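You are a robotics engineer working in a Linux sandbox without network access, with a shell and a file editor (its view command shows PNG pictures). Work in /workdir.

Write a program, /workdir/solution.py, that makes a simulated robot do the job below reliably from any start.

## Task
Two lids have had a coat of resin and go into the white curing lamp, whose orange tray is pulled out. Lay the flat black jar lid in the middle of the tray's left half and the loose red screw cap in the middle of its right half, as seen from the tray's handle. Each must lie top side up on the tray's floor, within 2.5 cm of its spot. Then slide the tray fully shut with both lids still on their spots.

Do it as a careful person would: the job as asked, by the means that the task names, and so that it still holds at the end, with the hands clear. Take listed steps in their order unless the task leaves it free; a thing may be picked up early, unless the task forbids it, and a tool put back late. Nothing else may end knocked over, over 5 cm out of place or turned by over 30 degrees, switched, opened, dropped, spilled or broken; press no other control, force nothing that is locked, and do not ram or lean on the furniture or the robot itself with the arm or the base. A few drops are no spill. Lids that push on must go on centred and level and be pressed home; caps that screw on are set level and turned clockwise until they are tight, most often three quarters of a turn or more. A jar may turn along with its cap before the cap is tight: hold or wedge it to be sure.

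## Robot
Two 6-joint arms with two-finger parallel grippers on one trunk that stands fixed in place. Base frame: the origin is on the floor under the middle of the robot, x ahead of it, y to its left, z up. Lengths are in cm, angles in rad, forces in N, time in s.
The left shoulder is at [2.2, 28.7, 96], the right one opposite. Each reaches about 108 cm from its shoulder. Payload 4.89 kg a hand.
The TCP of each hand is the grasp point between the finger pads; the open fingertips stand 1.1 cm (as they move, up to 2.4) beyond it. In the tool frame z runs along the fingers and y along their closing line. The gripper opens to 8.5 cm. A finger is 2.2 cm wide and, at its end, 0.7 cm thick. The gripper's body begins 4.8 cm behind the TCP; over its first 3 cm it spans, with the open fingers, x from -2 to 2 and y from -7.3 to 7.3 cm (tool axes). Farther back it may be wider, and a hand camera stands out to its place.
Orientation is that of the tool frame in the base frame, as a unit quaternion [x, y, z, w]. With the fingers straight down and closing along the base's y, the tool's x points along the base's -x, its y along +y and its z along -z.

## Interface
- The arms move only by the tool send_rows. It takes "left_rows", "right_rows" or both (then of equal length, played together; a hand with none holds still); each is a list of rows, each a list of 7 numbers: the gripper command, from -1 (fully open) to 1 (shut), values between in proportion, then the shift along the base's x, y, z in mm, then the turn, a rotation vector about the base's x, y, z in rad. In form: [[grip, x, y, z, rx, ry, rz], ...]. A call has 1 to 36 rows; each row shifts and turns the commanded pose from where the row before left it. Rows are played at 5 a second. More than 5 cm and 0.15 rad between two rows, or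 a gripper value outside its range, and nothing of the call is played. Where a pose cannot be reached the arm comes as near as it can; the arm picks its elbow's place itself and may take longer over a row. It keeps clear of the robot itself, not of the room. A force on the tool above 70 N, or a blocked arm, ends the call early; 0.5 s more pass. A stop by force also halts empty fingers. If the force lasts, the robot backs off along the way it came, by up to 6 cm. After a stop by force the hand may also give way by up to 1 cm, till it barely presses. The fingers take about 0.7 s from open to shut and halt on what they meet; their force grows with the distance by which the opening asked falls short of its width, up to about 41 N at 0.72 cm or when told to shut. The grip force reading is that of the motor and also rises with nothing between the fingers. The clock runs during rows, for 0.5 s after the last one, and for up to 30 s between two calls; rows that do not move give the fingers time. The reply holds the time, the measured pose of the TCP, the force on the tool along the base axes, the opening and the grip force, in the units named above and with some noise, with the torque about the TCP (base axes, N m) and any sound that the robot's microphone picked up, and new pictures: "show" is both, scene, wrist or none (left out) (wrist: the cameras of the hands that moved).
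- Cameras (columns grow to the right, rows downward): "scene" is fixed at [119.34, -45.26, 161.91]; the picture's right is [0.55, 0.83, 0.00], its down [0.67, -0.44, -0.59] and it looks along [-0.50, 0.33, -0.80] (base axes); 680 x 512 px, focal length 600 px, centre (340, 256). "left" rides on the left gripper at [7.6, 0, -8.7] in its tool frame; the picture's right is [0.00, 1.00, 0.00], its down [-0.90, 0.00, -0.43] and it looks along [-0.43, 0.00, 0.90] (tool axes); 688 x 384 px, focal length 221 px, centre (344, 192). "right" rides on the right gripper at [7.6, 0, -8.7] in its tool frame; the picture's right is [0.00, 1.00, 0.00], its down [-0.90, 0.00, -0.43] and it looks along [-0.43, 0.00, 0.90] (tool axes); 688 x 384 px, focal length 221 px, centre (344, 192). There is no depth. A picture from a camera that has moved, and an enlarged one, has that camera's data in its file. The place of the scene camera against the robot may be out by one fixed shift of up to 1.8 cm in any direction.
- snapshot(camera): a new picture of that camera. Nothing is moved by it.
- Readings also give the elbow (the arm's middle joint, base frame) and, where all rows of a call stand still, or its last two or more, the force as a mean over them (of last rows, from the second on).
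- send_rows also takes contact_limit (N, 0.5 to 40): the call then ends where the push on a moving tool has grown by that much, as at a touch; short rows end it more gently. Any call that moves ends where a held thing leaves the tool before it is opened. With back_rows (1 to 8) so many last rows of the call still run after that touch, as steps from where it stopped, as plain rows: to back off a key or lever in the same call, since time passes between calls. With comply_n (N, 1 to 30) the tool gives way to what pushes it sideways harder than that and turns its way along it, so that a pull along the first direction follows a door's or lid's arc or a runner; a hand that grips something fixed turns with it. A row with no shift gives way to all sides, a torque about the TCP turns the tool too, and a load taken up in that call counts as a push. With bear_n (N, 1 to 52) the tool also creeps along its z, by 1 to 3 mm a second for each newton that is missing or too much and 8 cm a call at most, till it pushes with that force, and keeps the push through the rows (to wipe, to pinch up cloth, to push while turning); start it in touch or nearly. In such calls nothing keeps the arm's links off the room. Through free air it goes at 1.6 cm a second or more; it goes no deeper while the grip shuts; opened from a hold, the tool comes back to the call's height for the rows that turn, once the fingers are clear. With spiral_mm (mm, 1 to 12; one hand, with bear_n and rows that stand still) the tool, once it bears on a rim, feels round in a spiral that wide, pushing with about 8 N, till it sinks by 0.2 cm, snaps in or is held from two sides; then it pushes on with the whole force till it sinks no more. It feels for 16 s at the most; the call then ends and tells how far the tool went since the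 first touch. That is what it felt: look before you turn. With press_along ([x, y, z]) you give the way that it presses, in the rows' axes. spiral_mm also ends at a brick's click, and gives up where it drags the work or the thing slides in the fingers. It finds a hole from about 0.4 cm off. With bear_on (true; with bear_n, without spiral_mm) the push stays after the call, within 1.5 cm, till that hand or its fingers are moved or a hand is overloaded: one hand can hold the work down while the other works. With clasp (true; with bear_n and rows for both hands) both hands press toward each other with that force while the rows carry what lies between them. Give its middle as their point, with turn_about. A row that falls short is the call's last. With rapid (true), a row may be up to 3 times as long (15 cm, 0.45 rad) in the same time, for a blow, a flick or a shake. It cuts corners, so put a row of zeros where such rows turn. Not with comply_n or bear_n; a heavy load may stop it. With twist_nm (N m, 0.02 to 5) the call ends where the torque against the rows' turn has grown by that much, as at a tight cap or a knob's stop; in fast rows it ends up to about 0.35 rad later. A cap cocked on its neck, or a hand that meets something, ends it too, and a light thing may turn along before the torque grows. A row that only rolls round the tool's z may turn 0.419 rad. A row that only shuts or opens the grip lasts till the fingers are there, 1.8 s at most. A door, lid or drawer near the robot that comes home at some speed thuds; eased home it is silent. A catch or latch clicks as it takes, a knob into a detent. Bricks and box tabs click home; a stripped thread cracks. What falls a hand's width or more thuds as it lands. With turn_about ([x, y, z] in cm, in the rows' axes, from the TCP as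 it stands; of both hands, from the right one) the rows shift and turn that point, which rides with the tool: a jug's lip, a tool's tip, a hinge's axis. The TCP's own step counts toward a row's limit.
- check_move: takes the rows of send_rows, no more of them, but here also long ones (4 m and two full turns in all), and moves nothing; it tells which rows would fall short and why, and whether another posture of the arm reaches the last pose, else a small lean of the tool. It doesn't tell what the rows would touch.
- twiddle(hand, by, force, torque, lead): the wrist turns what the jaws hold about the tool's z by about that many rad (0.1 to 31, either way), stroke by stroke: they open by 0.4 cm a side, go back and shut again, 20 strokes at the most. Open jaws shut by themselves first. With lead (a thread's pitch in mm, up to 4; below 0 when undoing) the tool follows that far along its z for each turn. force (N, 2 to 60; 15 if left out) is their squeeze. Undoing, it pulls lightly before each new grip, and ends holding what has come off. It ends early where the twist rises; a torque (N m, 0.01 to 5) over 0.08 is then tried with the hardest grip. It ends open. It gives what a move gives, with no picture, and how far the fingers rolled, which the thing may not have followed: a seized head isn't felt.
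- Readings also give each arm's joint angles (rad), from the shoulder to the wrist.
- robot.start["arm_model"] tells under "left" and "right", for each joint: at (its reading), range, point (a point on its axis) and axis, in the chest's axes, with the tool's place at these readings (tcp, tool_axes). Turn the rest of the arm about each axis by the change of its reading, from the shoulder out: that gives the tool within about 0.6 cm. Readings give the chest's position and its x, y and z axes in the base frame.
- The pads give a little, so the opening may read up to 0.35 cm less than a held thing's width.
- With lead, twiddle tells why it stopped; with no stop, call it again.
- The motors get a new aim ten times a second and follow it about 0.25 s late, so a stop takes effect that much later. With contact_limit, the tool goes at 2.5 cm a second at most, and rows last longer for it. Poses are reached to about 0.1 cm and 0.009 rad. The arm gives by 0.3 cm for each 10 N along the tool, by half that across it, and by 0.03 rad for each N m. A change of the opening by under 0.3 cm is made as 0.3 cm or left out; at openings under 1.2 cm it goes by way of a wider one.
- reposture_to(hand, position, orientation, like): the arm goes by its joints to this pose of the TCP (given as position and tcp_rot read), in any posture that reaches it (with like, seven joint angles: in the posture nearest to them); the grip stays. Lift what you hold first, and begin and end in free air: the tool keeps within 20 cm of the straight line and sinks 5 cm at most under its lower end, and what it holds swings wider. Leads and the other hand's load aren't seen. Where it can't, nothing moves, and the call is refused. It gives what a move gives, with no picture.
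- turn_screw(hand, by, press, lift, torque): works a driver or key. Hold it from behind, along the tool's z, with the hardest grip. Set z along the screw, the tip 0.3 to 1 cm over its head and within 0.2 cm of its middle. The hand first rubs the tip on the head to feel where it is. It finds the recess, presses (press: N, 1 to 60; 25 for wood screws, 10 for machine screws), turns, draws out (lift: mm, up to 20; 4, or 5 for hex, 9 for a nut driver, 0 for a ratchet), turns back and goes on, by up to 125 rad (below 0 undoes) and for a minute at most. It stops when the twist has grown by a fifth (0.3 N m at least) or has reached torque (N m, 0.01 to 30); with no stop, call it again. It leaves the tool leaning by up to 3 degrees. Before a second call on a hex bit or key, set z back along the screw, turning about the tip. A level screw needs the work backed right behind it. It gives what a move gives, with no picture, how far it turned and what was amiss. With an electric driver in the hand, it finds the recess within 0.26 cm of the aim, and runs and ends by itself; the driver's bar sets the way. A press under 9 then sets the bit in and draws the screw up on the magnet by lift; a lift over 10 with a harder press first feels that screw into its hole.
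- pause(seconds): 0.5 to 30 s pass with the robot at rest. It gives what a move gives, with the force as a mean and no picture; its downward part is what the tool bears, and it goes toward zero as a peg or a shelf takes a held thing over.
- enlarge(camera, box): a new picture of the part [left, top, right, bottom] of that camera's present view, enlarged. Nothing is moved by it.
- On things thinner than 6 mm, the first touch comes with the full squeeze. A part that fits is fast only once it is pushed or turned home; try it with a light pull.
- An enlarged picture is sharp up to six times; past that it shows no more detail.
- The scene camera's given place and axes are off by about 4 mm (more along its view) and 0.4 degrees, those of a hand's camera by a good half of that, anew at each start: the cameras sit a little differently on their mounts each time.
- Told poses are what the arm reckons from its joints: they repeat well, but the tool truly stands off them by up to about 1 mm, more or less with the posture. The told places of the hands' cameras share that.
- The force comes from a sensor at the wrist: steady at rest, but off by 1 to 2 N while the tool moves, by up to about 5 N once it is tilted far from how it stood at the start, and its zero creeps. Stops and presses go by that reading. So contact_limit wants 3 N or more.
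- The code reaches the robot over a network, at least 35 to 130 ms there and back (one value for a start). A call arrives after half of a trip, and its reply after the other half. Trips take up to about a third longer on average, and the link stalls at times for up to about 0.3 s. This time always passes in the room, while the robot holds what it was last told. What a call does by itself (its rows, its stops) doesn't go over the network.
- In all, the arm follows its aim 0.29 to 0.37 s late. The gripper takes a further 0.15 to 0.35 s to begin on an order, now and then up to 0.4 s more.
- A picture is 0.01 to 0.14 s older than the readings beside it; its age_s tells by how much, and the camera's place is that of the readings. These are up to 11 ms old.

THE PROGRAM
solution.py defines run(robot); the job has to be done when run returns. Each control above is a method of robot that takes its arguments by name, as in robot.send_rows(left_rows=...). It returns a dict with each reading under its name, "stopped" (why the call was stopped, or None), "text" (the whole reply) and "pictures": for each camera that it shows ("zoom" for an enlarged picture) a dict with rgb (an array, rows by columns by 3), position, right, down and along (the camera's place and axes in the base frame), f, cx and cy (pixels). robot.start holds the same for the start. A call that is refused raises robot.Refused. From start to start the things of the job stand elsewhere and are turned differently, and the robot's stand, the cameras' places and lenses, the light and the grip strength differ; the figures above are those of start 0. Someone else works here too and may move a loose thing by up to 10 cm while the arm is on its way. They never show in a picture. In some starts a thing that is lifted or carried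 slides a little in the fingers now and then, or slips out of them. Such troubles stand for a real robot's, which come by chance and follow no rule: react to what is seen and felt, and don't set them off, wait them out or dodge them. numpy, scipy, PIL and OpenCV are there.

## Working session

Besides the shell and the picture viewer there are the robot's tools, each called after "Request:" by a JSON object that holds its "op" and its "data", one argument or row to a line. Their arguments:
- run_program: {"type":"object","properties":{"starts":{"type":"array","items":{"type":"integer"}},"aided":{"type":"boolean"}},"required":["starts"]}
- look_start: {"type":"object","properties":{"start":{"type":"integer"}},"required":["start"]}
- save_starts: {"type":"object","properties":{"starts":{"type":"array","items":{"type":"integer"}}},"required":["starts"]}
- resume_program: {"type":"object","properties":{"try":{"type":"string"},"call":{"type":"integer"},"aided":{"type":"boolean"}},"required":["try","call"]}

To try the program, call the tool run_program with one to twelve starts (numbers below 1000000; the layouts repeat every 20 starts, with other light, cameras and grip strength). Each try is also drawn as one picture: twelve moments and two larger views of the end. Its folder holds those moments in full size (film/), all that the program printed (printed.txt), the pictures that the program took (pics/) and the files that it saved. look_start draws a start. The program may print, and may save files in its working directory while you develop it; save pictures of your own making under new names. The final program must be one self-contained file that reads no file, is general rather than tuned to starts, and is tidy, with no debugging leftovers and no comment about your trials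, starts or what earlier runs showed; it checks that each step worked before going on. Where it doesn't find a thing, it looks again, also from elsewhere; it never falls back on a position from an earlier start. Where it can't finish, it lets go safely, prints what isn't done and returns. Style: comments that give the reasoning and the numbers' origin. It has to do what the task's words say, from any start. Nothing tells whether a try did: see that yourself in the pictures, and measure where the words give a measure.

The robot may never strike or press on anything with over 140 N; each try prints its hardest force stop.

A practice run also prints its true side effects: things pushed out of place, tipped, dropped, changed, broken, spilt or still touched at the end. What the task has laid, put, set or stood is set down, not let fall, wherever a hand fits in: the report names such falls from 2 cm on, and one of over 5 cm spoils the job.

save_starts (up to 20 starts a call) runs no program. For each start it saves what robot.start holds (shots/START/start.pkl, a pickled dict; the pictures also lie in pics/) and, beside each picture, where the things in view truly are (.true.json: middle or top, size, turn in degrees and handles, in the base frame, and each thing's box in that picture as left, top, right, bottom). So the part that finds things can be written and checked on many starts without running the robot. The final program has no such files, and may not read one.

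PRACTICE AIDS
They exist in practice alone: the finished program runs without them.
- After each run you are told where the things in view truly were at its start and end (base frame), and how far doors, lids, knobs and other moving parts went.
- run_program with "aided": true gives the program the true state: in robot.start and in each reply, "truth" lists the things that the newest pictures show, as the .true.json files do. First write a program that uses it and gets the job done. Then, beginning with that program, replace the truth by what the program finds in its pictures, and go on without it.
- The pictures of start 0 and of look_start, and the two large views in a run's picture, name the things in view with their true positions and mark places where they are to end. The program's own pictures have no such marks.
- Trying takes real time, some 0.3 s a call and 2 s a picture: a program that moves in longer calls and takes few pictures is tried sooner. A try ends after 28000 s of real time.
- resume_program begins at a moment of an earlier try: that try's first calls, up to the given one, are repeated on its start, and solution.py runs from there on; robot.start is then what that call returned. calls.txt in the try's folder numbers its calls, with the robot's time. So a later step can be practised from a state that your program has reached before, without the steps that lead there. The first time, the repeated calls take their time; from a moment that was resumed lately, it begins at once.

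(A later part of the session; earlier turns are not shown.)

```bash
cd /workdir && cat > dev/kin.py <<'E'
import numpy as np, pickle
from scipy.spatial.transform import Rotation as Rot
from scipy.optimize import least_squares
s=pickle.load(open('/workdir/shots/0/start.pkl','rb'))
def fk(hand,q,pts=False):
    m=s['arm_model'][hand]
    R=np.eye(3);t=np.zeros(3);P=[]
    for i in range(7):
        a=np.array(m['axis'][i]);p=np.array(m['point'][i])
        P.append(R@p+t+[0,0,96])
        if np.linalg.norm(a)<.5: continue
        r=Rot.from_rotvec(a/np.linalg.norm(a)*(q[i]-m['at'][i])).as_matrix()
        t=R@(p-r@p)+t;R=R@r
    p=R@np.array(m['tcp'])+t+[0,0,96]; A=R@np.array(m['tool_axes']).T
    return (p,A,np.array(P)) if pts else (p,A)
def ik(hand,p,A,q0=None):
    m=s['arm_model'][hand]
    q0=np.array(m['at'] if q0 is None else q0,float)
    idx=[0,1,3,4,5,6];rg=np.array(m['range'])[idx]
    def f(x):
        q=np.zeros(7);q[idx]=x
        pp,AA=fk(hand,q)
        return np.r_[pp-p,30*Rot.from_matrix(AA@A.T).as_rotvec()]
    r=least_squares(f,np.clip(q0[idx],rg[:,0]+1e-6,rg[:,1]-1e-6),bounds=(rg[:,0],rg[:,1]))
    q=np.zeros(7);q[idx]=r.x
    return q,np.linalg.norm(r.fun)
D=np.diag([-1.,1,-1])
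def ori(az,tilt,roll=0):
    return Rot.from_euler('z',az,degrees=True).as_matrix()@Rot.from_euler('y',-tilt,degrees=True).as_matrix()@D@Rot.from_euler('z',roll,degrees=True).as_matrix()
if __name__=='__main__':
    np.set_printoptions(precision=2,suppress=True)
    for p in [(106.4,-13,80.8),(106.4,-21,80.8),(101.4,-8,80.8),(106.4,-13,92),(108,-17,83)]:
        for az in (0,15):
          for tilt in (20,30,35,40,45,50,60):
            out=[]
            for roll in (0,180):
                best=None
                for q6 in ((0,) if roll==0 else (-3,3)):
                    q0=np.array(s['arm_model']['right']['at']);q0[6]=q6
                    q,e=ik('right',np.array(p),ori(az,tilt,roll),q0)
                    if best is None or e<best[1]:best=(q,e)
                out.append(f'{best[0]} {best[1]:.2f}')
            print(p,az,tilt,*out)
E
python3 dev/kin.py
```

```text
(106.4, -13, 80.8) 0 20 [0.16 1.52 0.   0.03 1.97 1.61 0.14] 3.85 [ 0.16  1.52  0.    0.03  1.97  1.61 -3.  ] 3.84
(106.4, -13, 80.8) 0 30 [0.17 1.55 0.   0.03 2.12 1.65 0.15] 1.39 [ 0.17  1.55  0.    0.03  2.12  1.65 -3.  ] 1.38
(106.4, -13, 80.8) 0 35 [0.18 1.57 0.   0.03 2.21 1.67 0.14] 0.32 [ 0.18  1.57  0.    0.03  2.21  1.67 -3.  ] 0.31
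(106.4, -13, 80.8) 0 40 [0.18 1.48 0.   0.26 2.43 1.69 0.14] 0.00 [ 0.18  1.48  0.    0.26  2.43  1.69 -3.  ] 0.00
(106.4, -13, 80.8) 0 45 [0.18 1.45 0.   0.38 2.61 1.7  0.13] 0.00 [ 0.18  1.45  0.    0.38  2.61  1.7  -3.01] 0.00
(106.4, -13, 80.8) 0 50 [0.19 1.45 0.   0.45 2.76 1.71 0.12] 0.00 [ 0.19  1.45  0.    0.45  2.76  1.71 -3.02] 0.00
(106.4, -13, 80.8) 0 60 [0.19 1.49 0.   0.49 3.01 1.74 0.1 ] 0.00 [ 0.19  1.49  0.    0.49  3.01  1.74 -3.05] 0.00
(106.4, -13, 80.8) 15 20 [ 0.14  1.52  0.    0.03  1.96  1.52 -0.12] 3.57 [0.14 1.52 0.   0.03 1.96 1.52 3.03] 3.56
(106.4, -13, 80.8) 15 30 [ 0.14  1.55  0.    0.03  2.12  1.51 -0.11] 0.94 [0.14 1.55 0.   0.03 2.12 1.51 3.03] 0.93
(106.4, -13, 80.8) 15 35 [ 0.14  1.51  0.    0.16  2.28  1.5  -0.1 ] 0.00 [0.14 1.5  0.   0.17 2.28 1.5  3.04] 0.00
(106.4, -13, 80.8) 15 40 [ 0.13  1.43  0.    0.37  2.5   1.49 -0.1 ] 0.00 [0.13 1.43 0.   0.37 2.5  1.49 3.04] 0.00
(106.4, -13, 80.8) 15 45 [ 0.13  1.41  0.    0.47  2.66  1.48 -0.09] 0.00 [0.13 1.41 0.   0.47 2.66 1.48 3.05] 0.00
(106.4, -13, 80.8) 15 50 [ 0.13  1.41  0.    0.53  2.81  1.47 -0.09] 0.00 [0.13 1.41 0.   0.54 2.81 1.47 3.05] 0.04
(106.4, -13, 80.8) 15 60 [ 0.12  1.44  0.    0.58  3.07  1.45 -0.07] 0.00 [0.12 1.44 0.   0.58 3.06 1.45 3.05] 0.53
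(106.4, -21, 80.8) 0 20 [0.08 1.51 0.   0.03 1.93 1.59 0.07] 2.10 [ 0.08  1.51  0.    0.03  1.93  1.59 -3.05] 2.14
(106.4, -21, 80.8) 0 30 [0.09 1.45 0.   0.24 2.21 1.61 0.07] 0.00 [ 0.09  1.45  0.    0.24  2.21  1.62 -3.05] 0.38
(106.4, -21, 80.8) 0 35 [0.09 1.38 0.   0.43 2.42 1.62 0.07] 0.00 [ 0.09  1.38  0.    0.43  2.41  1.63 -3.05] 0.45
(106.4, -21, 80.8) 0 40 [0.09 1.35 0.   0.54 2.59 1.63 0.07] 0.00 [ 0.09  1.35  0.    0.53  2.58  1.63 -3.05] 0.55
(106.4, -21, 80.8) 0 45 [0.09 1.34 0.   0.61 2.74 1.63 0.06] 0.00 [ 0.09  1.35  0.    0.61  2.73  1.64 -3.05] 0.67
(106.4, -21, 80.8) 0 50 [0.09 1.35 0.   0.66 2.88 1.64 0.06] 0.00 [ 0.1   1.35  0.    0.65  2.87  1.65 -3.05] 0.81
(106.4, -21, 80.8) 0 60 [0.09 1.4  0.   0.69 3.13 1.65 0.05] 0.00 [ 0.1   1.4   0.    0.68  3.12  1.66 -3.05] 1.16
(106.4, -21, 80.8) 15 20 [ 0.05  1.51  0.    0.03  1.92  1.49 -0.19] 1.94 [0.05 1.51 0.   0.03 1.92 1.49 2.95] 1.93
(106.4, -21, 80.8) 15 30 [ 0.05  1.42  0.    0.3   2.23  1.47 -0.18] 0.00 [0.05 1.42 0.   0.3  2.23 1.47 2.96] 0.00
(106.4, -21, 80.8) 15 35 [ 0.05  1.36  0.    0.47  2.43  1.45 -0.18] 0.00 [0.05 1.36 0.   0.47 2.43 1.45 2.96] 0.00
(106.4, -21, 80.8) 15 40 [ 0.04  1.33  0.    0.58  2.6   1.43 -0.17] 0.00 [0.04 1.33 0.   0.58 2.6  1.43 2.97] 0.00
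(106.4, -21, 80.8) 15 45 [ 0.04  1.33  0.    0.65  2.75  1.41 -0.16] 0.00 [0.04 1.33 0.   0.65 2.75 1.41 2.98] 0.00
(106.4, -21, 80.8) 15 50 [ 0.03  1.33  0.    0.7   2.89  1.4  -0.15] 0.00 [0.03 1.33 0.   0.7  2.89 1.4  2.99] 0.00
(106.4, -21, 80.8) 15 60 [ 0.03  1.38  0.    0.73  3.14  1.37 -0.12] 0.00 [0.03 1.38 0.   0.73 3.14 1.37 3.02] 0.00
(101.4, -8, 80.8) 0 20 [0.23 1.51 0.   0.03 1.91 1.64 0.21] 1.28 [ 0.23  1.51  0.    0.03  1.91  1.64 -2.93] 1.27
(101.4, -8, 80.8) 0 30 [0.24 1.38 0.   0.38 2.27 1.69 0.21] 0.00 [ 0.24  1.38  0.    0.38  2.27  1.69 -2.93] 0.00
(101.4, -8, 80.8) 0 35 [0.24 1.34 0.   0.51 2.45 1.71 0.2 ] 0.00 [ 0.24  1.34  0.    0.51  2.45  1.71 -2.94] 0.00
(101.4, -8, 80.8) 0 40 [0.25 1.32 0.   0.6  2.6  1.73 0.19] 0.00 [ 0.25  1.32  0.    0.6   2.61  1.73 -2.95] 0.00
(101.4, -8, 80.8) 0 45 [0.25 1.32 0.   0.66 2.75 1.75 0.18] 0.00 [ 0.25  1.32  0.    0.66  2.75  1.75 -2.96] 0.00
(101.4, -8, 80.8) 0 50 [0.26 1.33 0.   0.7  2.89 1.77 0.17] 0.00 [ 0.26  1.33  0.    0.7   2.89  1.77 -2.97] 0.00
(101.4, -8, 80.8) 0 60 [0.26 1.38 0.   0.72 3.13 1.8  0.13] 0.00 [ 0.26  1.38  0.    0.72  3.13  1.8  -3.01] 0.00
(101.4, -8, 80.8) 15 20 [ 0.2   1.51  0.    0.03  1.91  1.55 -0.05] 0.89 [0.2  1.51 0.   0.03 1.91 1.54 3.05] 1.26
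(101.4, -8, 80.8) 15 30 [ 0.2   1.34  0.    0.46  2.32  1.54 -0.05] 0.00 [0.2  1.34 0.   0.47 2.33 1.53 3.05] 1.00
(101.4, -8, 80.8) 15 35 [ 0.2   1.3   0.    0.59  2.5   1.54 -0.05] 0.00 [0.2  1.3  0.   0.59 2.5  1.53 3.05] 1.06
(101.4, -8, 80.8) 15 40 [ 0.2   1.29  0.    0.67  2.66  1.53 -0.05] 0.00 [0.19 1.29 0.   0.68 2.66 1.52 3.05] 1.13
(101.4, -8, 80.8) 15 45 [ 0.2   1.29  0.    0.73  2.81  1.53 -0.04] 0.00 [0.19 1.28 0.   0.74 2.81 1.51 3.05] 1.22
(101.4, -8, 80.8) 15 50 [ 0.2   1.3   0.    0.78  2.94  1.52 -0.04] 0.00 [0.19 1.29 0.   0.78 2.94 1.51 3.05] 1.32
(101.4, -8, 80.8) 15 60 [ 0.2   1.34  0.    0.8   3.19  1.51 -0.03] 0.00 [0.19 1.34 0.   0.81 3.19 1.5  3.05] 1.58
(106.4, -13, 92) 0 20 [0.16 1.39 0.   0.03 1.86 1.61 0.14] 4.76 [ 0.16  1.39  0.    0.03  1.86  1.61 -3.  ] 4.75
(106.4, -13, 92) 0 30 [0.17 1.42 0.   0.03 2.01 1.65 0.14] 2.06 [ 0.17  1.42  0.    0.03  2.01  1.65 -3.  ] 2.05
(106.4, -13, 92) 0 35 [0.17 1.43 0.   0.03 2.09 1.67 0.14] 0.84 [ 0.17  1.43  0.    0.03  2.09  1.67 -3.  ] 0.83
(106.4, -13, 92) 0 40 [0.18 1.38 0.   0.18 2.25 1.69 0.14] 0.00 [ 0.18  1.38  0.    0.18  2.26  1.69 -3.  ] 0.00
(106.4, -13, 92) 0 45 [0.18 1.32 0.   0.37 2.47 1.7  0.13] 0.00 [ 0.18  1.31  0.    0.38  2.47  1.7  -3.01] 0.00
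(106.4, -13, 92) 0 50 [0.19 1.29 0.   0.47 2.63 1.71 0.12] 0.00 [ 0.19  1.29  0.    0.48  2.63  1.71 -3.02] 0.00
(106.4, -13, 92) 0 60 [0.19 1.31 0.   0.57 2.91 1.74 0.1 ] 0.00 [ 0.19  1.31  0.    0.57  2.91  1.74 -3.05] 0.00
(106.4, -13, 92) 15 20 [ 0.13  1.39  0.    0.03  1.86  1.51 -0.12] 4.48 [0.13 1.39 0.   0.03 1.86 1.51 3.03] 4.47
(106.4, -13, 92) 15 30 [ 0.13  1.42  0.    0.03  2.    1.5  -0.11] 1.63 [0.13 1.42 0.   0.03 2.   1.5  3.03] 1.62
(106.4, -13, 92) 15 35 [ 0.14  1.43  0.    0.03  2.08  1.5  -0.1 ] 0.31 [0.13 1.43 0.   0.03 2.08 1.5  3.04] 0.31
(106.4, -13, 92) 15 40 [ 0.13  1.32  0.    0.32  2.33  1.49 -0.1 ] 0.00 [0.13 1.32 0.   0.32 2.33 1.49 3.04] 0.00
(106.4, -13, 92) 15 45 [ 0.13  1.27  0.    0.47  2.52  1.48 -0.09] 0.00 [0.13 1.27 0.   0.47 2.52 1.48 3.05] 0.00
(106.4, -13, 92) 15 50 [ 0.13  1.25  0.    0.56  2.68  1.47 -0.09] 0.00 [0.13 1.25 0.   0.56 2.68 1.47 3.05] 0.04
(106.4, -13, 92) 15 60 [ 0.12  1.27  0.    0.65  2.96  1.45 -0.07] 0.00 [0.12 1.27 0.   0.65 2.96 1.45 3.05] 0.53
(108, -17, 83) 0 20 [0.11 1.5  0.   0.03 1.95 1.59 0.1 ] 4.30 [ 0.11  1.5   0.    0.03  1.95  1.59 -3.04] 4.29
(108, -17, 83) 0 30 [0.12 1.52 0.   0.03 2.11 1.62 0.1 ] 1.76 [ 0.12  1.52  0.    0.03  2.11  1.63 -3.04] 1.75
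(108, -17, 83) 0 35 [0.13 1.54 0.   0.03 2.19 1.64 0.1 ] 0.64 [ 0.13  1.54  0.    0.03  2.19  1.64 -3.04] 0.63
(108, -17, 83) 0 40 [0.13 1.49 0.   0.2  2.38 1.66 0.1 ] 0.00 [ 0.13  1.49  0.    0.2   2.38  1.66 -3.04] 0.00
(108, -17, 83) 0 45 [0.13 1.44 0.   0.35 2.57 1.67 0.1 ] 0.00 [ 0.13  1.44  0.    0.35  2.57  1.67 -3.05] 0.00
(108, -17, 83) 0 50 [0.14 1.43 0.   0.43 2.73 1.68 0.09] 0.00 [ 0.14  1.43  0.    0.43  2.73  1.68 -3.05] 0.00
(108, -17, 83) 0 60 [0.14 1.46 0.   0.49 2.99 1.69 0.07] 0.00 [ 0.14  1.46  0.    0.49  2.98  1.7  -3.05] 0.48
(108, -17, 83) 15 20 [ 0.09  1.49  0.    0.03  1.95  1.5  -0.16] 4.08 [0.09 1.49 0.   0.03 1.95 1.5  2.99] 4.08
(108, -17, 83) 15 30 [ 0.09  1.52  0.    0.03  2.1   1.48 -0.15] 1.41 [0.09 1.52 0.   0.03 2.1  1.48 2.99] 1.41
(108, -17, 83) 15 35 [ 0.09  1.54  0.    0.03  2.18  1.47 -0.14] 0.22 [0.09 1.54 0.   0.03 2.18 1.47 3.  ] 0.21
(108, -17, 83) 15 40 [ 0.09  1.44  0.    0.3   2.43  1.46 -0.14] 0.00 [0.09 1.43 0.   0.31 2.43 1.46 3.01] 0.00
(108, -17, 83) 15 45 [ 0.08  1.4   0.    0.43  2.61  1.44 -0.13] 0.00 [0.08 1.4  0.   0.43 2.61 1.44 3.01] 0.00
(108, -17, 83) 15 50 [ 0.08  1.39  0.    0.5   2.76  1.43 -0.12] 0.00 [0.08 1.39 0.   0.51 2.76 1.43 3.02] 0.00
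(108, -17, 83) 15 60 [ 0.07  1.42  0.    0.56  3.02  1.41 -0.09] 0.00 [0.07 1.42 0.   0.56 3.02 1.41 3.05] 0.00
```

```bash
cd /workdir && python3 -c "
from PIL import Image, ImageDraw
import pickle,json
W=Image.new('RGB',(1800,1200))
for i,n in enumerate([4,7,9,6,12,15]):
    s=pickle.load(open(f'shots/{n}/start.pkl','rb'))
    b=[t for t in json.load(open(f'shots/{n}/pics/000_scene.true.json'))['things'] if t['name']=='curing lamp drawer'][0]['box']
    cx,cy=(b[0]+b[2])//2,(b[1]+b[3])//2
    im=Image.fromarray(s['pictures']['scene']['rgb']).crop((cx-130,cy-130,cx+130,cy+130)).resize((600,600),Image.LANCZOS)
    W.paste(im,((i%3)*600,(i//3)*600))
W.save('dev/a.png')
"
```

```text
(no output)
```

View /workdir/dev/a.png

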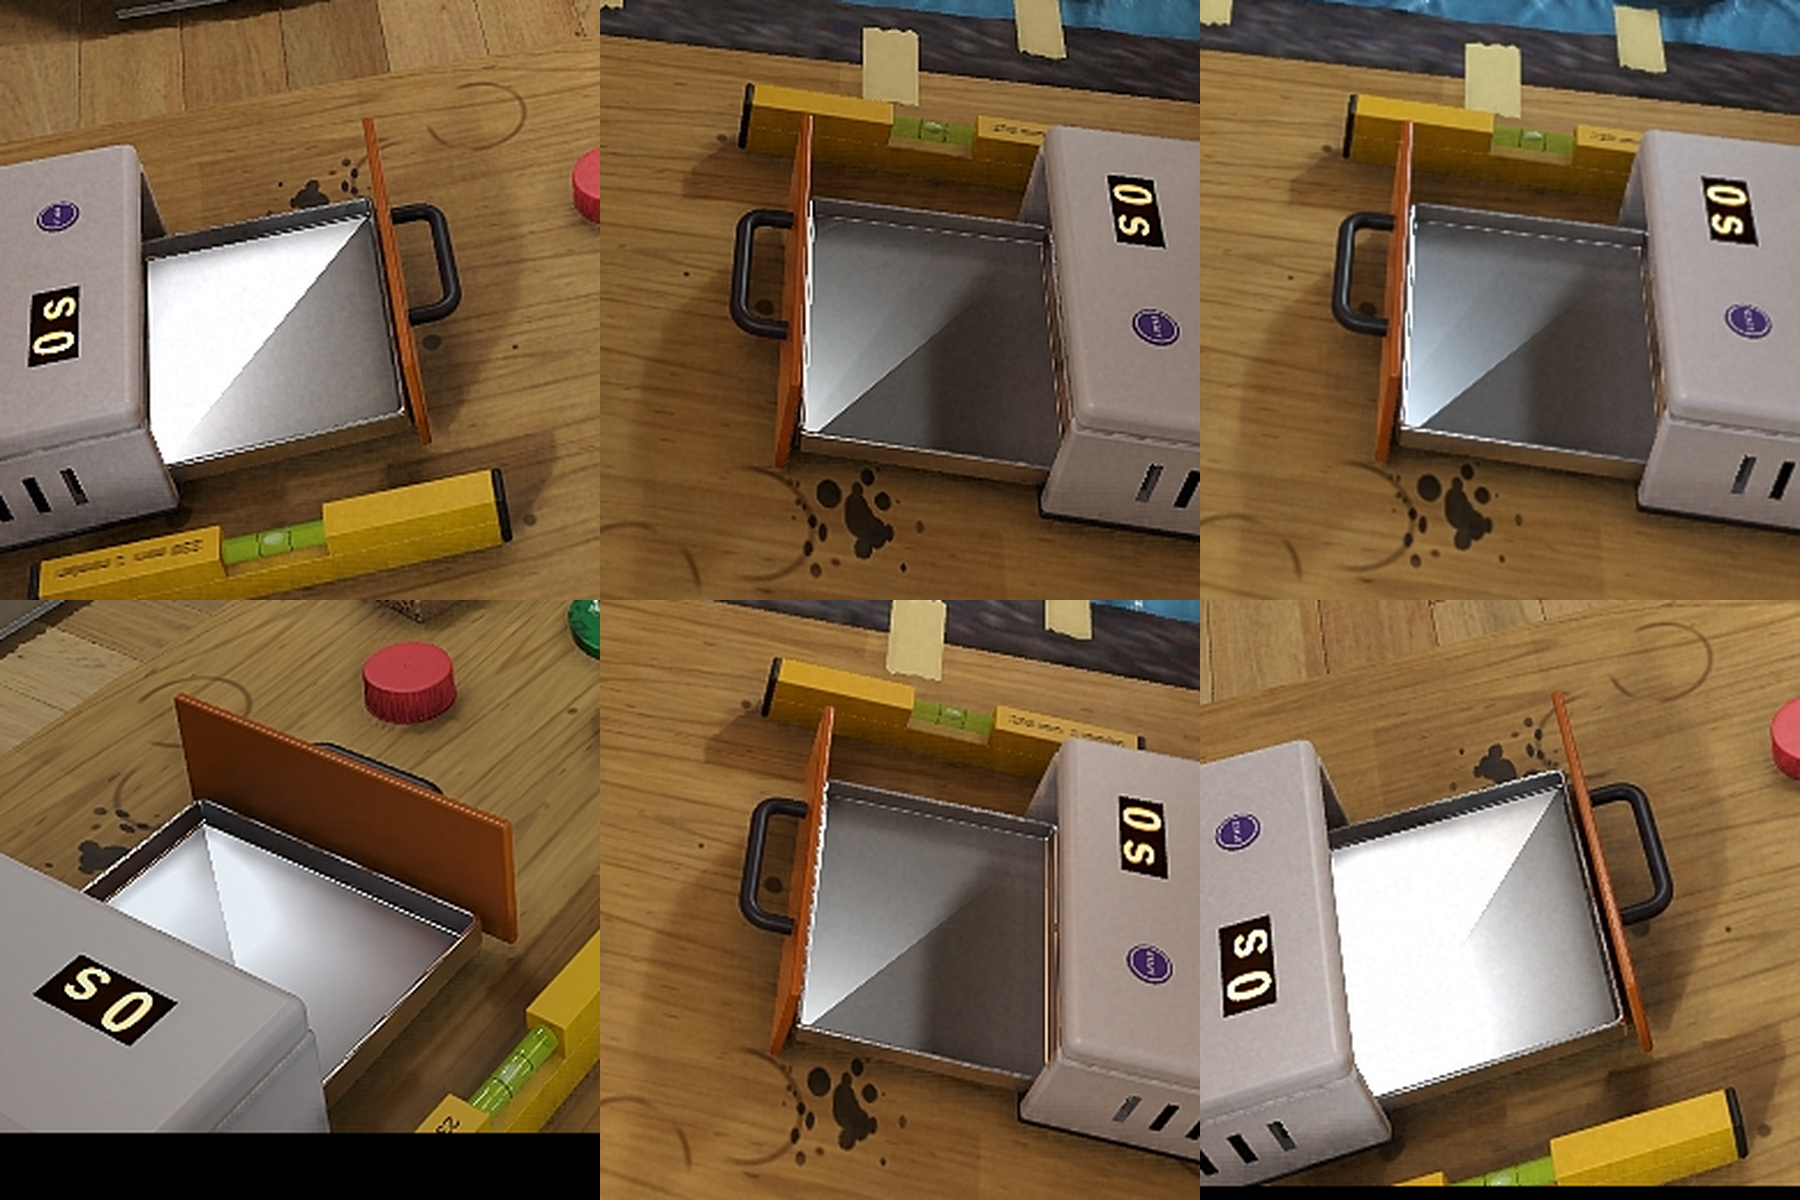

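```bash
cd /workdir && cat > solution.py <<'E'
import numpy as np, pickle
from scipy.spatial.transform import Rotation as Rot
D=np.diag([-1.,1,-1])
def ori(az,tilt,roll=180):
    return Rot.from_euler('z',az,degrees=True)*Rot.from_euler('y',-tilt,degrees=True)*Rot.from_matrix(D)*Rot.from_euler('z',roll,degrees=True)
def run(robot):
    log=[]
    st={'r':robot.start}
    def move(p,R,grip=-1,show='wrist'):
        r=st['r'];p0=np.array(r['right_position']);R0=Rot.from_quat(r['right_tcp_rot'])
        d=np.array(p)-p0;w=(R*R0.inv()).as_rotvec()
        n=int(max(1,np.ceil(np.linalg.norm(d)/3),np.ceil(np.linalg.norm(w)/.12)))
        r=robot.send_rows(right_rows=[[grip,*(d*10/n),*(w/n)]]*n+[[grip,0,0,0,0,0,0]],show=show)
        st['r']=r;print(p,r['text'][:900]);log.append(r);return r
    r=robot.start
    move([60,-35,110],Rot.from_quat(r['right_tcp_rot']),show='none')
    r=robot.reposture_to(hand='right',position=[72,-18,108],orientation=ori(-3,30).as_quat().tolist(),like=[0.1,0.5,0,1.5,2.4,1.6,-2.9])
    print(r['text']);st['r']=r
    move([75,-17,108],ori(-3,30),show='both')
    move([95,-17,100],ori(-3,30),show='both')
    move([102,-15,93],ori(0,35),show='both')
    move([90,-15,90],ori(0,55),show='both')
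    move([100,-3,95],ori(0,40))
    move([100,-32,95],ori(-20,35))
    move([80,-10,88],ori(0,33),show='both')
    move([80,-10,95],ori(0,0),grip=-0.2,show='both')
    pickle.dump(log,open('log.pkl','wb'))
E
```

```text
(no output)
```

Request:
{"op": "run_program", "data": {
  "starts": [4],
  "aided": true
}}

```text
start 4: the program ran to its end; ended at 24 s after 10 calls; force stops 0; side effects: none; picture: runs/002_start4/film.png
truly, at the start (base frame, cm): jar lid middle [82.0, -10.0, 78.7], turned -90.0 degrees; curing lamp tray top [105.9, -17.0, 79.3], turned -90.0 degrees; resin canister cap middle [85.0, -24.0, 79.0], turned -90.0 degrees; curing lamp drawer middle [103.2, -17.0, 80.8], slid to 12.5 (shut 0.0, open 12.5); cotton cloth middle [41.2, -24.2, 78.1], its own corners [[28.1, -12.5, 78.1], [29.3, -36.4, 78.1], [53.5, -35.4, 78.1], [52.3, -11.5, 78.1]], 100% lying open; felt polishing pad middle [59.0, -14.0, 80.2], turned -90.0 degrees; sanding block middle [73.0, -30.0, 79.5], turned -10.0 degrees; spray bottle middle [45.0, 13.0, 91.5], turned -70.0 degrees; resin coaster middle [72.0, -16.0, 78.4], turned -10.0 degrees; dosing cup middle [49.0, 30.0, 82.1], turned -90.0 degrees; wax tin middle [57.0, -2.0, 79.2], turned -90.0 degrees; resin coaster middle [73.0, -3.0, 78.4], turned -50.0 degrees; coaster mould middle [91.0, 25.0, 79.1], turned -90.0 degrees; stirring stick middle [37.0, -1.0, 78.1], turned -87.0 degrees; stirring stick middle [33.5, -1.0, 78.1], turned -91.0 degrees
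truly, at the end (base frame, cm): jar lid middle [82.0, -10.0, 78.7], turned -90.0 degrees; curing lamp tray top [105.9, -17.0, 79.3], turned -90.0 degrees; resin canister cap middle [85.0, -24.0, 79.0], turned -90.0 degrees; curing lamp drawer middle [103.2, -17.0, 80.8], slid to 12.5 (shut 0.0, open 12.5); resin coaster middle [73.0, -3.0, 78.4], turned -50.0 degrees; resin coaster middle [72.0, -16.0, 78.4], turned -10.0 degrees; sanding block middle [73.0, -30.0, 79.5], turned -10.0 degrees; felt polishing pad middle [59.0, -14.0, 80.2], turned -90.0 degrees; spray bottle middle [45.0, 13.0, 91.5], turned -70.0 degrees; wax tin middle [57.0, -2.0, 79.2], turned -90.0 degrees; spirit level middle [107.0, -2.0, 80.0], turned -2.0 degrees; dosing cup middle [49.0, 30.0, 82.1], turned -90.0 degrees; start key middle [116.0, -21.5, 87.5], slid to -0.0 (shut 0.0, open 0.2); coaster mould middle [91.0, 25.0, 79.1], turned -90.0 degrees; curing lamp middle [120.0, -17.0, 82.7], turned -90.0 degrees; stirring stick middle [37.0, -1.0, 78.1], turned -87.0 degrees
truly, parts that move: curing lamp drawer slides from 0 (shut) to 125 (open) mm: 125 at the start, 125 to 125 on the way, 125 at the end; start key slides from 0 (shut) to 2 (open) mm: -0 at the start, -0 to -0 on the way, -0 at the end
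n: [0.0, -0.01, 95.99]
chest axes: [[1.0, 0.0001, 0.0001], [-0.0001, 1.0, 0.0], [-0.0001, 0.0, 1.0]]
[100, -32, 95] t: 18.5
left_position: [64.1, 17.3, 107.36]
left_tcp_rot: [0.001, 1.0, 0.0, 0.001]
left_contact_force: [-0.1, 0.2, -0.4]
left_wrist_torque: [-0.03, -0.02, -0.01]
left_finger_gap: 8.5
left_grasp_force: 0.1
left_joint angles: [0.188, 0.305, 0.0, 1.393, 1.698, 1.571, 0.187]
left_elbow: [18.38, 38.89, 136.49]
right_position: [99.99, -31.93, 95.07]
right_tcp_rot: [0.94, -0.165, 0.295, 0.049]
right_contact_force: [1.3, -2.9, 1.5]
right_wrist_torque: [0.38, 0.22, 0.16]
right_finger_gap: 8.5
right_grasp_force: 0.0
right_joint angles: [0.016, 0.97, 0.0, 0.873, 2.421, 1.77, -2.838]
right_elbow: [40.98, -40.81, 119.99]
right joints allow a turn about the tool's z of: [5.76, -0.175]
chest position: [0.0, -0.01, 95.99]
chest axes: [[1.0, -0.0001, 0.0], [0.0001, 1.0, -0.0001], [0.0, 0.0001, 1.0]]
[80, -10, 88] t: 21.7
left_position: [64.1, 17.31, 107.36]
left_tcp_rot: [0.001, 1.0, 0.0, 0.0]
left_contact_force: [-0.6, 0.0, -0.2]
left_wrist_torque: [0.0, -0.09, 0.0]
left_finger_gap: 8.5
left_grasp_force: 0.1
left_joint angles: [0.188, 0.305, 0.0, 1.393, 1.698, 1.571, 0.187]
left_elbow: [18.38, 38.89, 136.49]
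right_position: [80.06, -9.98, 87.95]
right_tcp_rot: [0.958, 0.001, 0.286, 0.0]
right_contact_force: [2.2, -2.9, 1.1]
right_wrist_torque: [0.36, 0.3, 0.17]
right_finger_gap: 8.5
right_grasp_force: 0.1
right_joint angles: [0.288, 0.733, 0.0, 1.518, 2.813, 1.73, -2.899]
right_elbow: [33.1, -33.21, 127.58]
right joints allow a turn about the tool's z of: [5.934, -0.175]
chest position: [0.0, -0.01, 95.99]
chest axes: [[1.0, 0.0, 0.0], [0.0, 1.0, 0.0], [0.0, 0.0, 1.0]]
[80, -10, 95] t: 23.6
left_position: [64.1, 17.31, 107.37]
left_tcp_rot: [0.001, 1.0, 0.0, 0.001]
left_contact_force: [-0.9, 0.1, -0.3]
left_wrist_torque: [-0.02, -0.14, -0.01]
left_finger_gap: 8.5
left_grasp_force: 0.1
left_joint angles: [0.188, 0.305, 0.0, 1.393, 1.698, 1.571, 0.187]
left_elbow: [18.38, 38.89, 136.49]
right_position: [79.95, -10.08, 95.05]
right_tcp_rot: [1.0, 0.0, -0.003, 0.003]
right_contact_force: [-0.7, 0.4, -0.3]
right_wrist_torque: [-0.05, -0.12, -0.02]
right_finger_gap: 5.11
right_grasp_force: 0.0
right_joint angles: [0.241, 0.813, 0.0, 0.909, 1.716, 1.574, -2.901]
right_elbow: [35.8, -34.0, 125.21]
right joints allow a turn about the tool's z of: [5.934, 0.0]
chest position: [-0.01, -0.01, 95.99]
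chest axes: [[1.0, 0.0, 0.0001], [0.0, 1.0, 0.0], [-0.0001, 0.0, 1.0]]
```

```bash
cd /workdir/runs/002_start4 && ls . pics film && cat calls.txt && grep -E "^\[|right_pos|right_joint|right_tcp|allow|short|right_contact" printed.txt; grep -vE "^(left|right|chest|\[)" printed.txt
```

```text
.:
calls.txt
film
film.png
log.pkl
pics
printed.txt
solution.py

film:
00_0s.png
01_6s.png
02_7s.png
03_7s.png
04_10s.png
05_12s.png
06_13s.png
07_19s.png
08_22s.png
09_22s.png
10_24s.png
11_24s.png

pics:
000_left.json
000_left.png
000_right.json
000_right.png
000_scene.json
000_scene.png
004_right.json
004_right.png
004_scene.json
004_scene.png
005_right.json
005_right.png
005_scene.json
005_scene.png
006_right.json
006_right.png
006_scene.json
006_scene.png
007_right.json
007_right.png
007_scene.json
007_scene.png
008_right.json
008_right.png
009_right.json
009_right.png
011_right.json
011_right.png
011_scene.json
011_scene.png
012_right.json
012_right.png
012_scene.json
012_scene.png
1 1.9 s send_rows
2 6.0 s reposture_to
3 7.3 s send_rows
4 9.8 s send_rows
5 11.5 s send_rows
6 13.5 s send_rows
7 15.6 s send_rows
8 18.5 s send_rows
9 21.7 s send_rows
10 23.6 s send_rows
[60, -35, 110] t: 1.9
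right_position: [60.03, -35.0, 109.98]
right_tcp_rot: [0.001, 1.0, 0.0, -0.001]
right_contact_force: [-1.0, 0.5, -0.6]
right_joint angles: [-0.12, 0.091, 0.0, 1.587, 1.676, 1.571, -0.119]
right joints allow a turn about the tool's z of: [3.142, -2.793]
right_position: [72.0, -17.99, 108.0]
right_tcp_rot: [0.966, -0.026, 0.258, 0.007]
right_contact_force: [0.8, -2.5, 1.8]
right_joint angles: [0.201, 0.284, 0.0, 1.616, 2.409, 1.698, -2.922]
[75, -17, 108] t: 7.3
right_position: [74.96, -17.01, 107.95]
right_tcp_rot: [0.966, -0.026, 0.257, 0.007]
right_contact_force: [0.9, -2.8, 1.0]
right_joint angles: [0.208, 0.356, 0.0, 1.518, 2.381, 1.7, -2.915]
right joints allow a turn about the tool's z of: [5.934, 0.0]
[95, -17, 100] t: 9.8
right_position: [95.05, -17.06, 100.02]
right_tcp_rot: [0.965, -0.023, 0.263, 0.005]
right_contact_force: [0.2, -1.9, 1.4]
right_joint angles: [0.154, 0.874, 0.0, 0.883, 2.283, 1.67, -2.967]
right joints allow a turn about the tool's z of: [5.934, 0.0]
[102, -15, 93] t: 11.5
right_position: [102.01, -14.98, 93.08]
right_tcp_rot: [0.954, -0.001, 0.301, 0.002]
right_contact_force: [1.6, -2.8, 1.5]
right_joint angles: [0.164, 1.138, 0.0, 0.602, 2.342, 1.67, -3.007]
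right joints allow a turn about the tool's z of: [5.934, 0.0]
[90, -15, 90] t: 13.5
right_position: [89.98, -14.97, 89.98]
right_tcp_rot: [0.888, 0.0, 0.46, -0.001]
right_contact_force: [1.9, -4.0, 1.5]
right_joint angles: [0.204, 0.908, 0.0, 1.401, 3.255, 1.735, -3.023]
right joints allow a turn about the tool's z of: [5.934, 0.0]
[100, -3, 95] t: 15.6
right_position: [99.99, -3.05, 95.01]
right_tcp_rot: [0.939, -0.001, 0.344, 0.002]
right_contact_force: [1.6, -3.9, 1.6]
right_joint angles: [0.309, 1.208, 0.0, 0.463, 2.346, 1.772, -2.901]
right joints allow a turn about the tool's z of: [5.934, 0.0]
[100, -32, 95] t: 18.5
right_position: [99.99, -31.93, 95.07]
right_tcp_rot: [0.94, -0.165, 0.295, 0.049]
right_contact_force: [1.3, -2.9, 1.5]
right_joint angles: [0.016, 0.97, 0.0, 0.873, 2.421, 1.77, -2.838]
right joints allow a turn about the tool's z of: [5.76, -0.175]
[80, -10, 88] t: 21.7
right_position: [80.06, -9.98, 87.95]
right_tcp_rot: [0.958, 0.001, 0.286, 0.0]
right_contact_force: [2.2, -2.9, 1.1]
right_joint angles: [0.288, 0.733, 0.0, 1.518, 2.813, 1.73, -2.899]
right joints allow a turn about the tool's z of: [5.934, -0.175]
[80, -10, 95] t: 23.6
right_position: [79.95, -10.08, 95.05]
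right_tcp_rot: [1.0, 0.0, -0.003, 0.003]
right_contact_force: [-0.7, 0.4, -0.3]
right_joint angles: [0.241, 0.813, 0.0, 0.909, 1.716, 1.574, -2.901]
right joints allow a turn about the tool's z of: [5.934, 0.0]
t: 6.0
```

View /workdir/runs/002_start4/film.png

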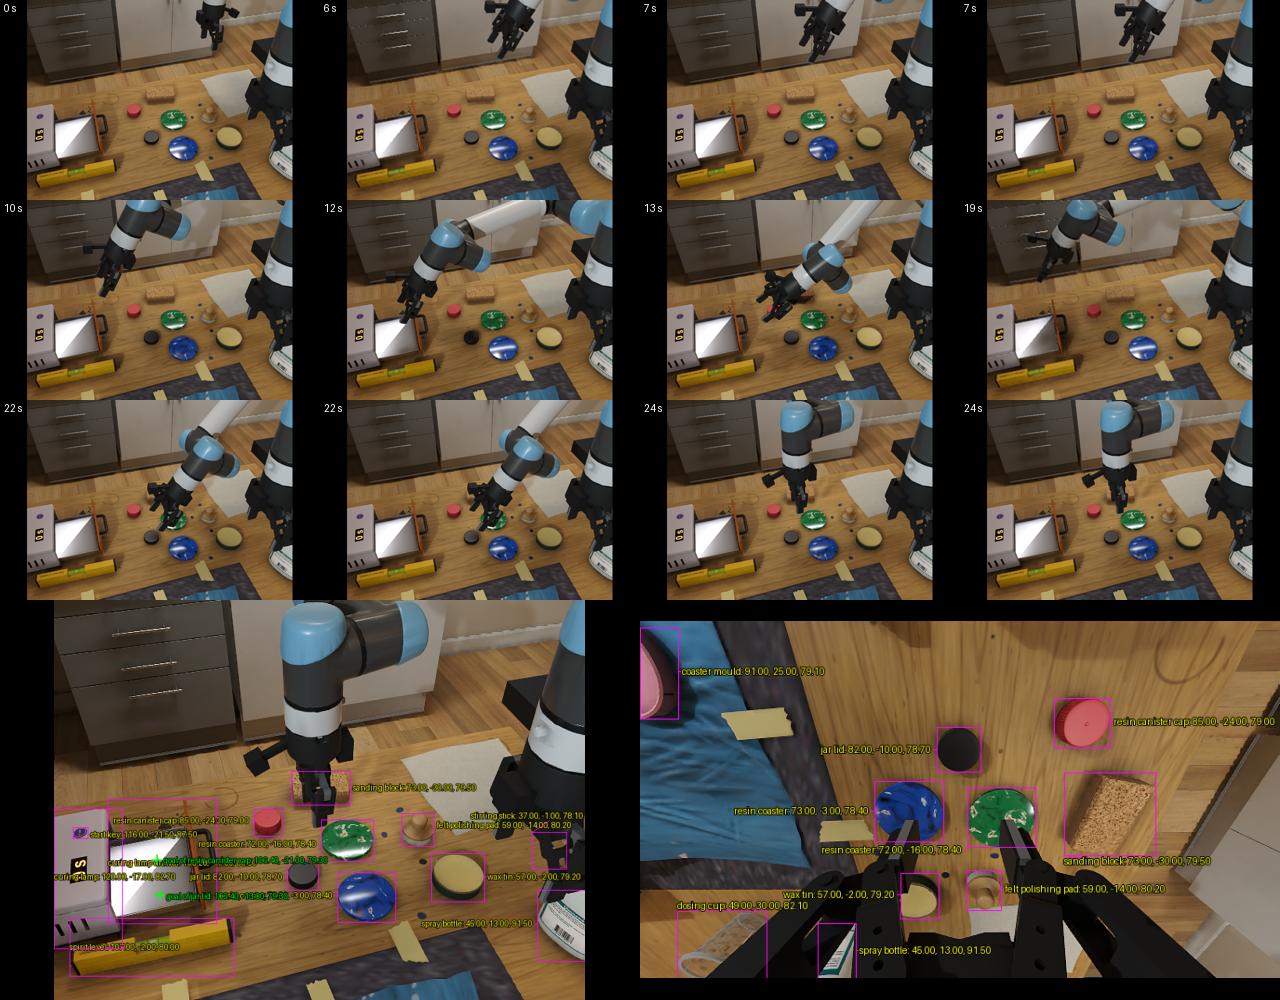

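```bash
cd /workdir && cat > dev/mont.py <<'E'
import sys
from PIL import Image, ImageDraw
def mont(files,out,cols=3,scale=1):
    ims=[Image.open(f).convert('RGB') if isinstance(f,str) else Image.fromarray(f) for f in files]
    ims=[i.resize((int(i.width*scale),int(i.height*scale)),Image.LANCZOS) for i in ims]
    w=max(i.width for i in ims);h=max(i.height for i in ims)
    W=Image.new('RGB',(w*cols,h*((len(ims)+cols-1)//cols)))
    for k,(i,f) in enumerate(zip(ims,files)):
        if isinstance(f,str): ImageDraw.Draw(i).text((3,3),f[-40:],fill='yellow')
        W.paste(i,((k%cols)*w,(k//cols)*h))
    W.save(out)
if __name__=='__main__':
    mont(sys.argv[3:],'/workdir/dev/a.png',int(sys.argv[1]),float(sys.argv[2]))
E
python3 dev/mont.py 2 1.2 runs/002_start4/pics/00[4-9]_right.png runs/002_start4/pics/01*_right.png
python3 -c "
import pickle
L=pickle.load(open('runs/002_start4/log.pkl','rb'))
print([k for k in L[2]])
t=L[2]['truth']
print(type(t))
for x in (t if isinstance(t,list) else t['things']):
    if 'lamp' in x['name'] or 'key' in x['name'] or 'level' in x['name']: print(x)
"
```

```text
['stopped', 'text', 't', 'left_position', 'left_tcp_rot', 'left_contact_force', 'left_wrist_torque', 'left_finger_gap', 'left_grasp_force', 'left_joint angles', 'left_elbow', 'right_position', 'right_tcp_rot', 'right_contact_force', 'right_wrist_torque', 'right_finger_gap', 'right_grasp_force', 'right_joint angles', 'right_elbow', "right joints allow a turn about the tool's z of", 'chest position', 'chest axes', 'truth', 'pictures']
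<class 'list'>
{'name': 'curing lamp tray', 'top': [105.9, -17.0, 79.3], 'size': [15.6, 11.0], 'yaw': -90.0}
{'name': 'curing lamp drawer', 'centre': [103.2, -17.0, 80.8], 'handles': [[96.1, -17.0, 83.0]], 'moves': 'slides', 'axis': [-1.0, 0.0, 0.0], 'now': 12.5, 'shut_open': [0.0, 12.5]}
{'name': 'start key', 'centre': [116.0, -21.5, 87.5], 'handles': [[116.0, -21.5, 87.6]], 'moves': 'slides', 'axis': [0.0, 0.0, -1.0], 'now': -0.0, 'shut_open': [0.0, 0.2]}
{'name': 'spirit level', 'centre': [107.0, -2.0, 80.0], 'size': [23.0, 2.0, 4.0], 'yaw': -2.0, 'tilt': 0, 'foot_top_z': [78.0, 82.0]}
{'name': 'curing lamp', 'centre': [120.0, -17.0, 82.7], 'size': [20.0, 16.0, 9.5], 'yaw': -90.0, 'tilt': 0, 'foot_top_z': [78.0, 87.5]}
```

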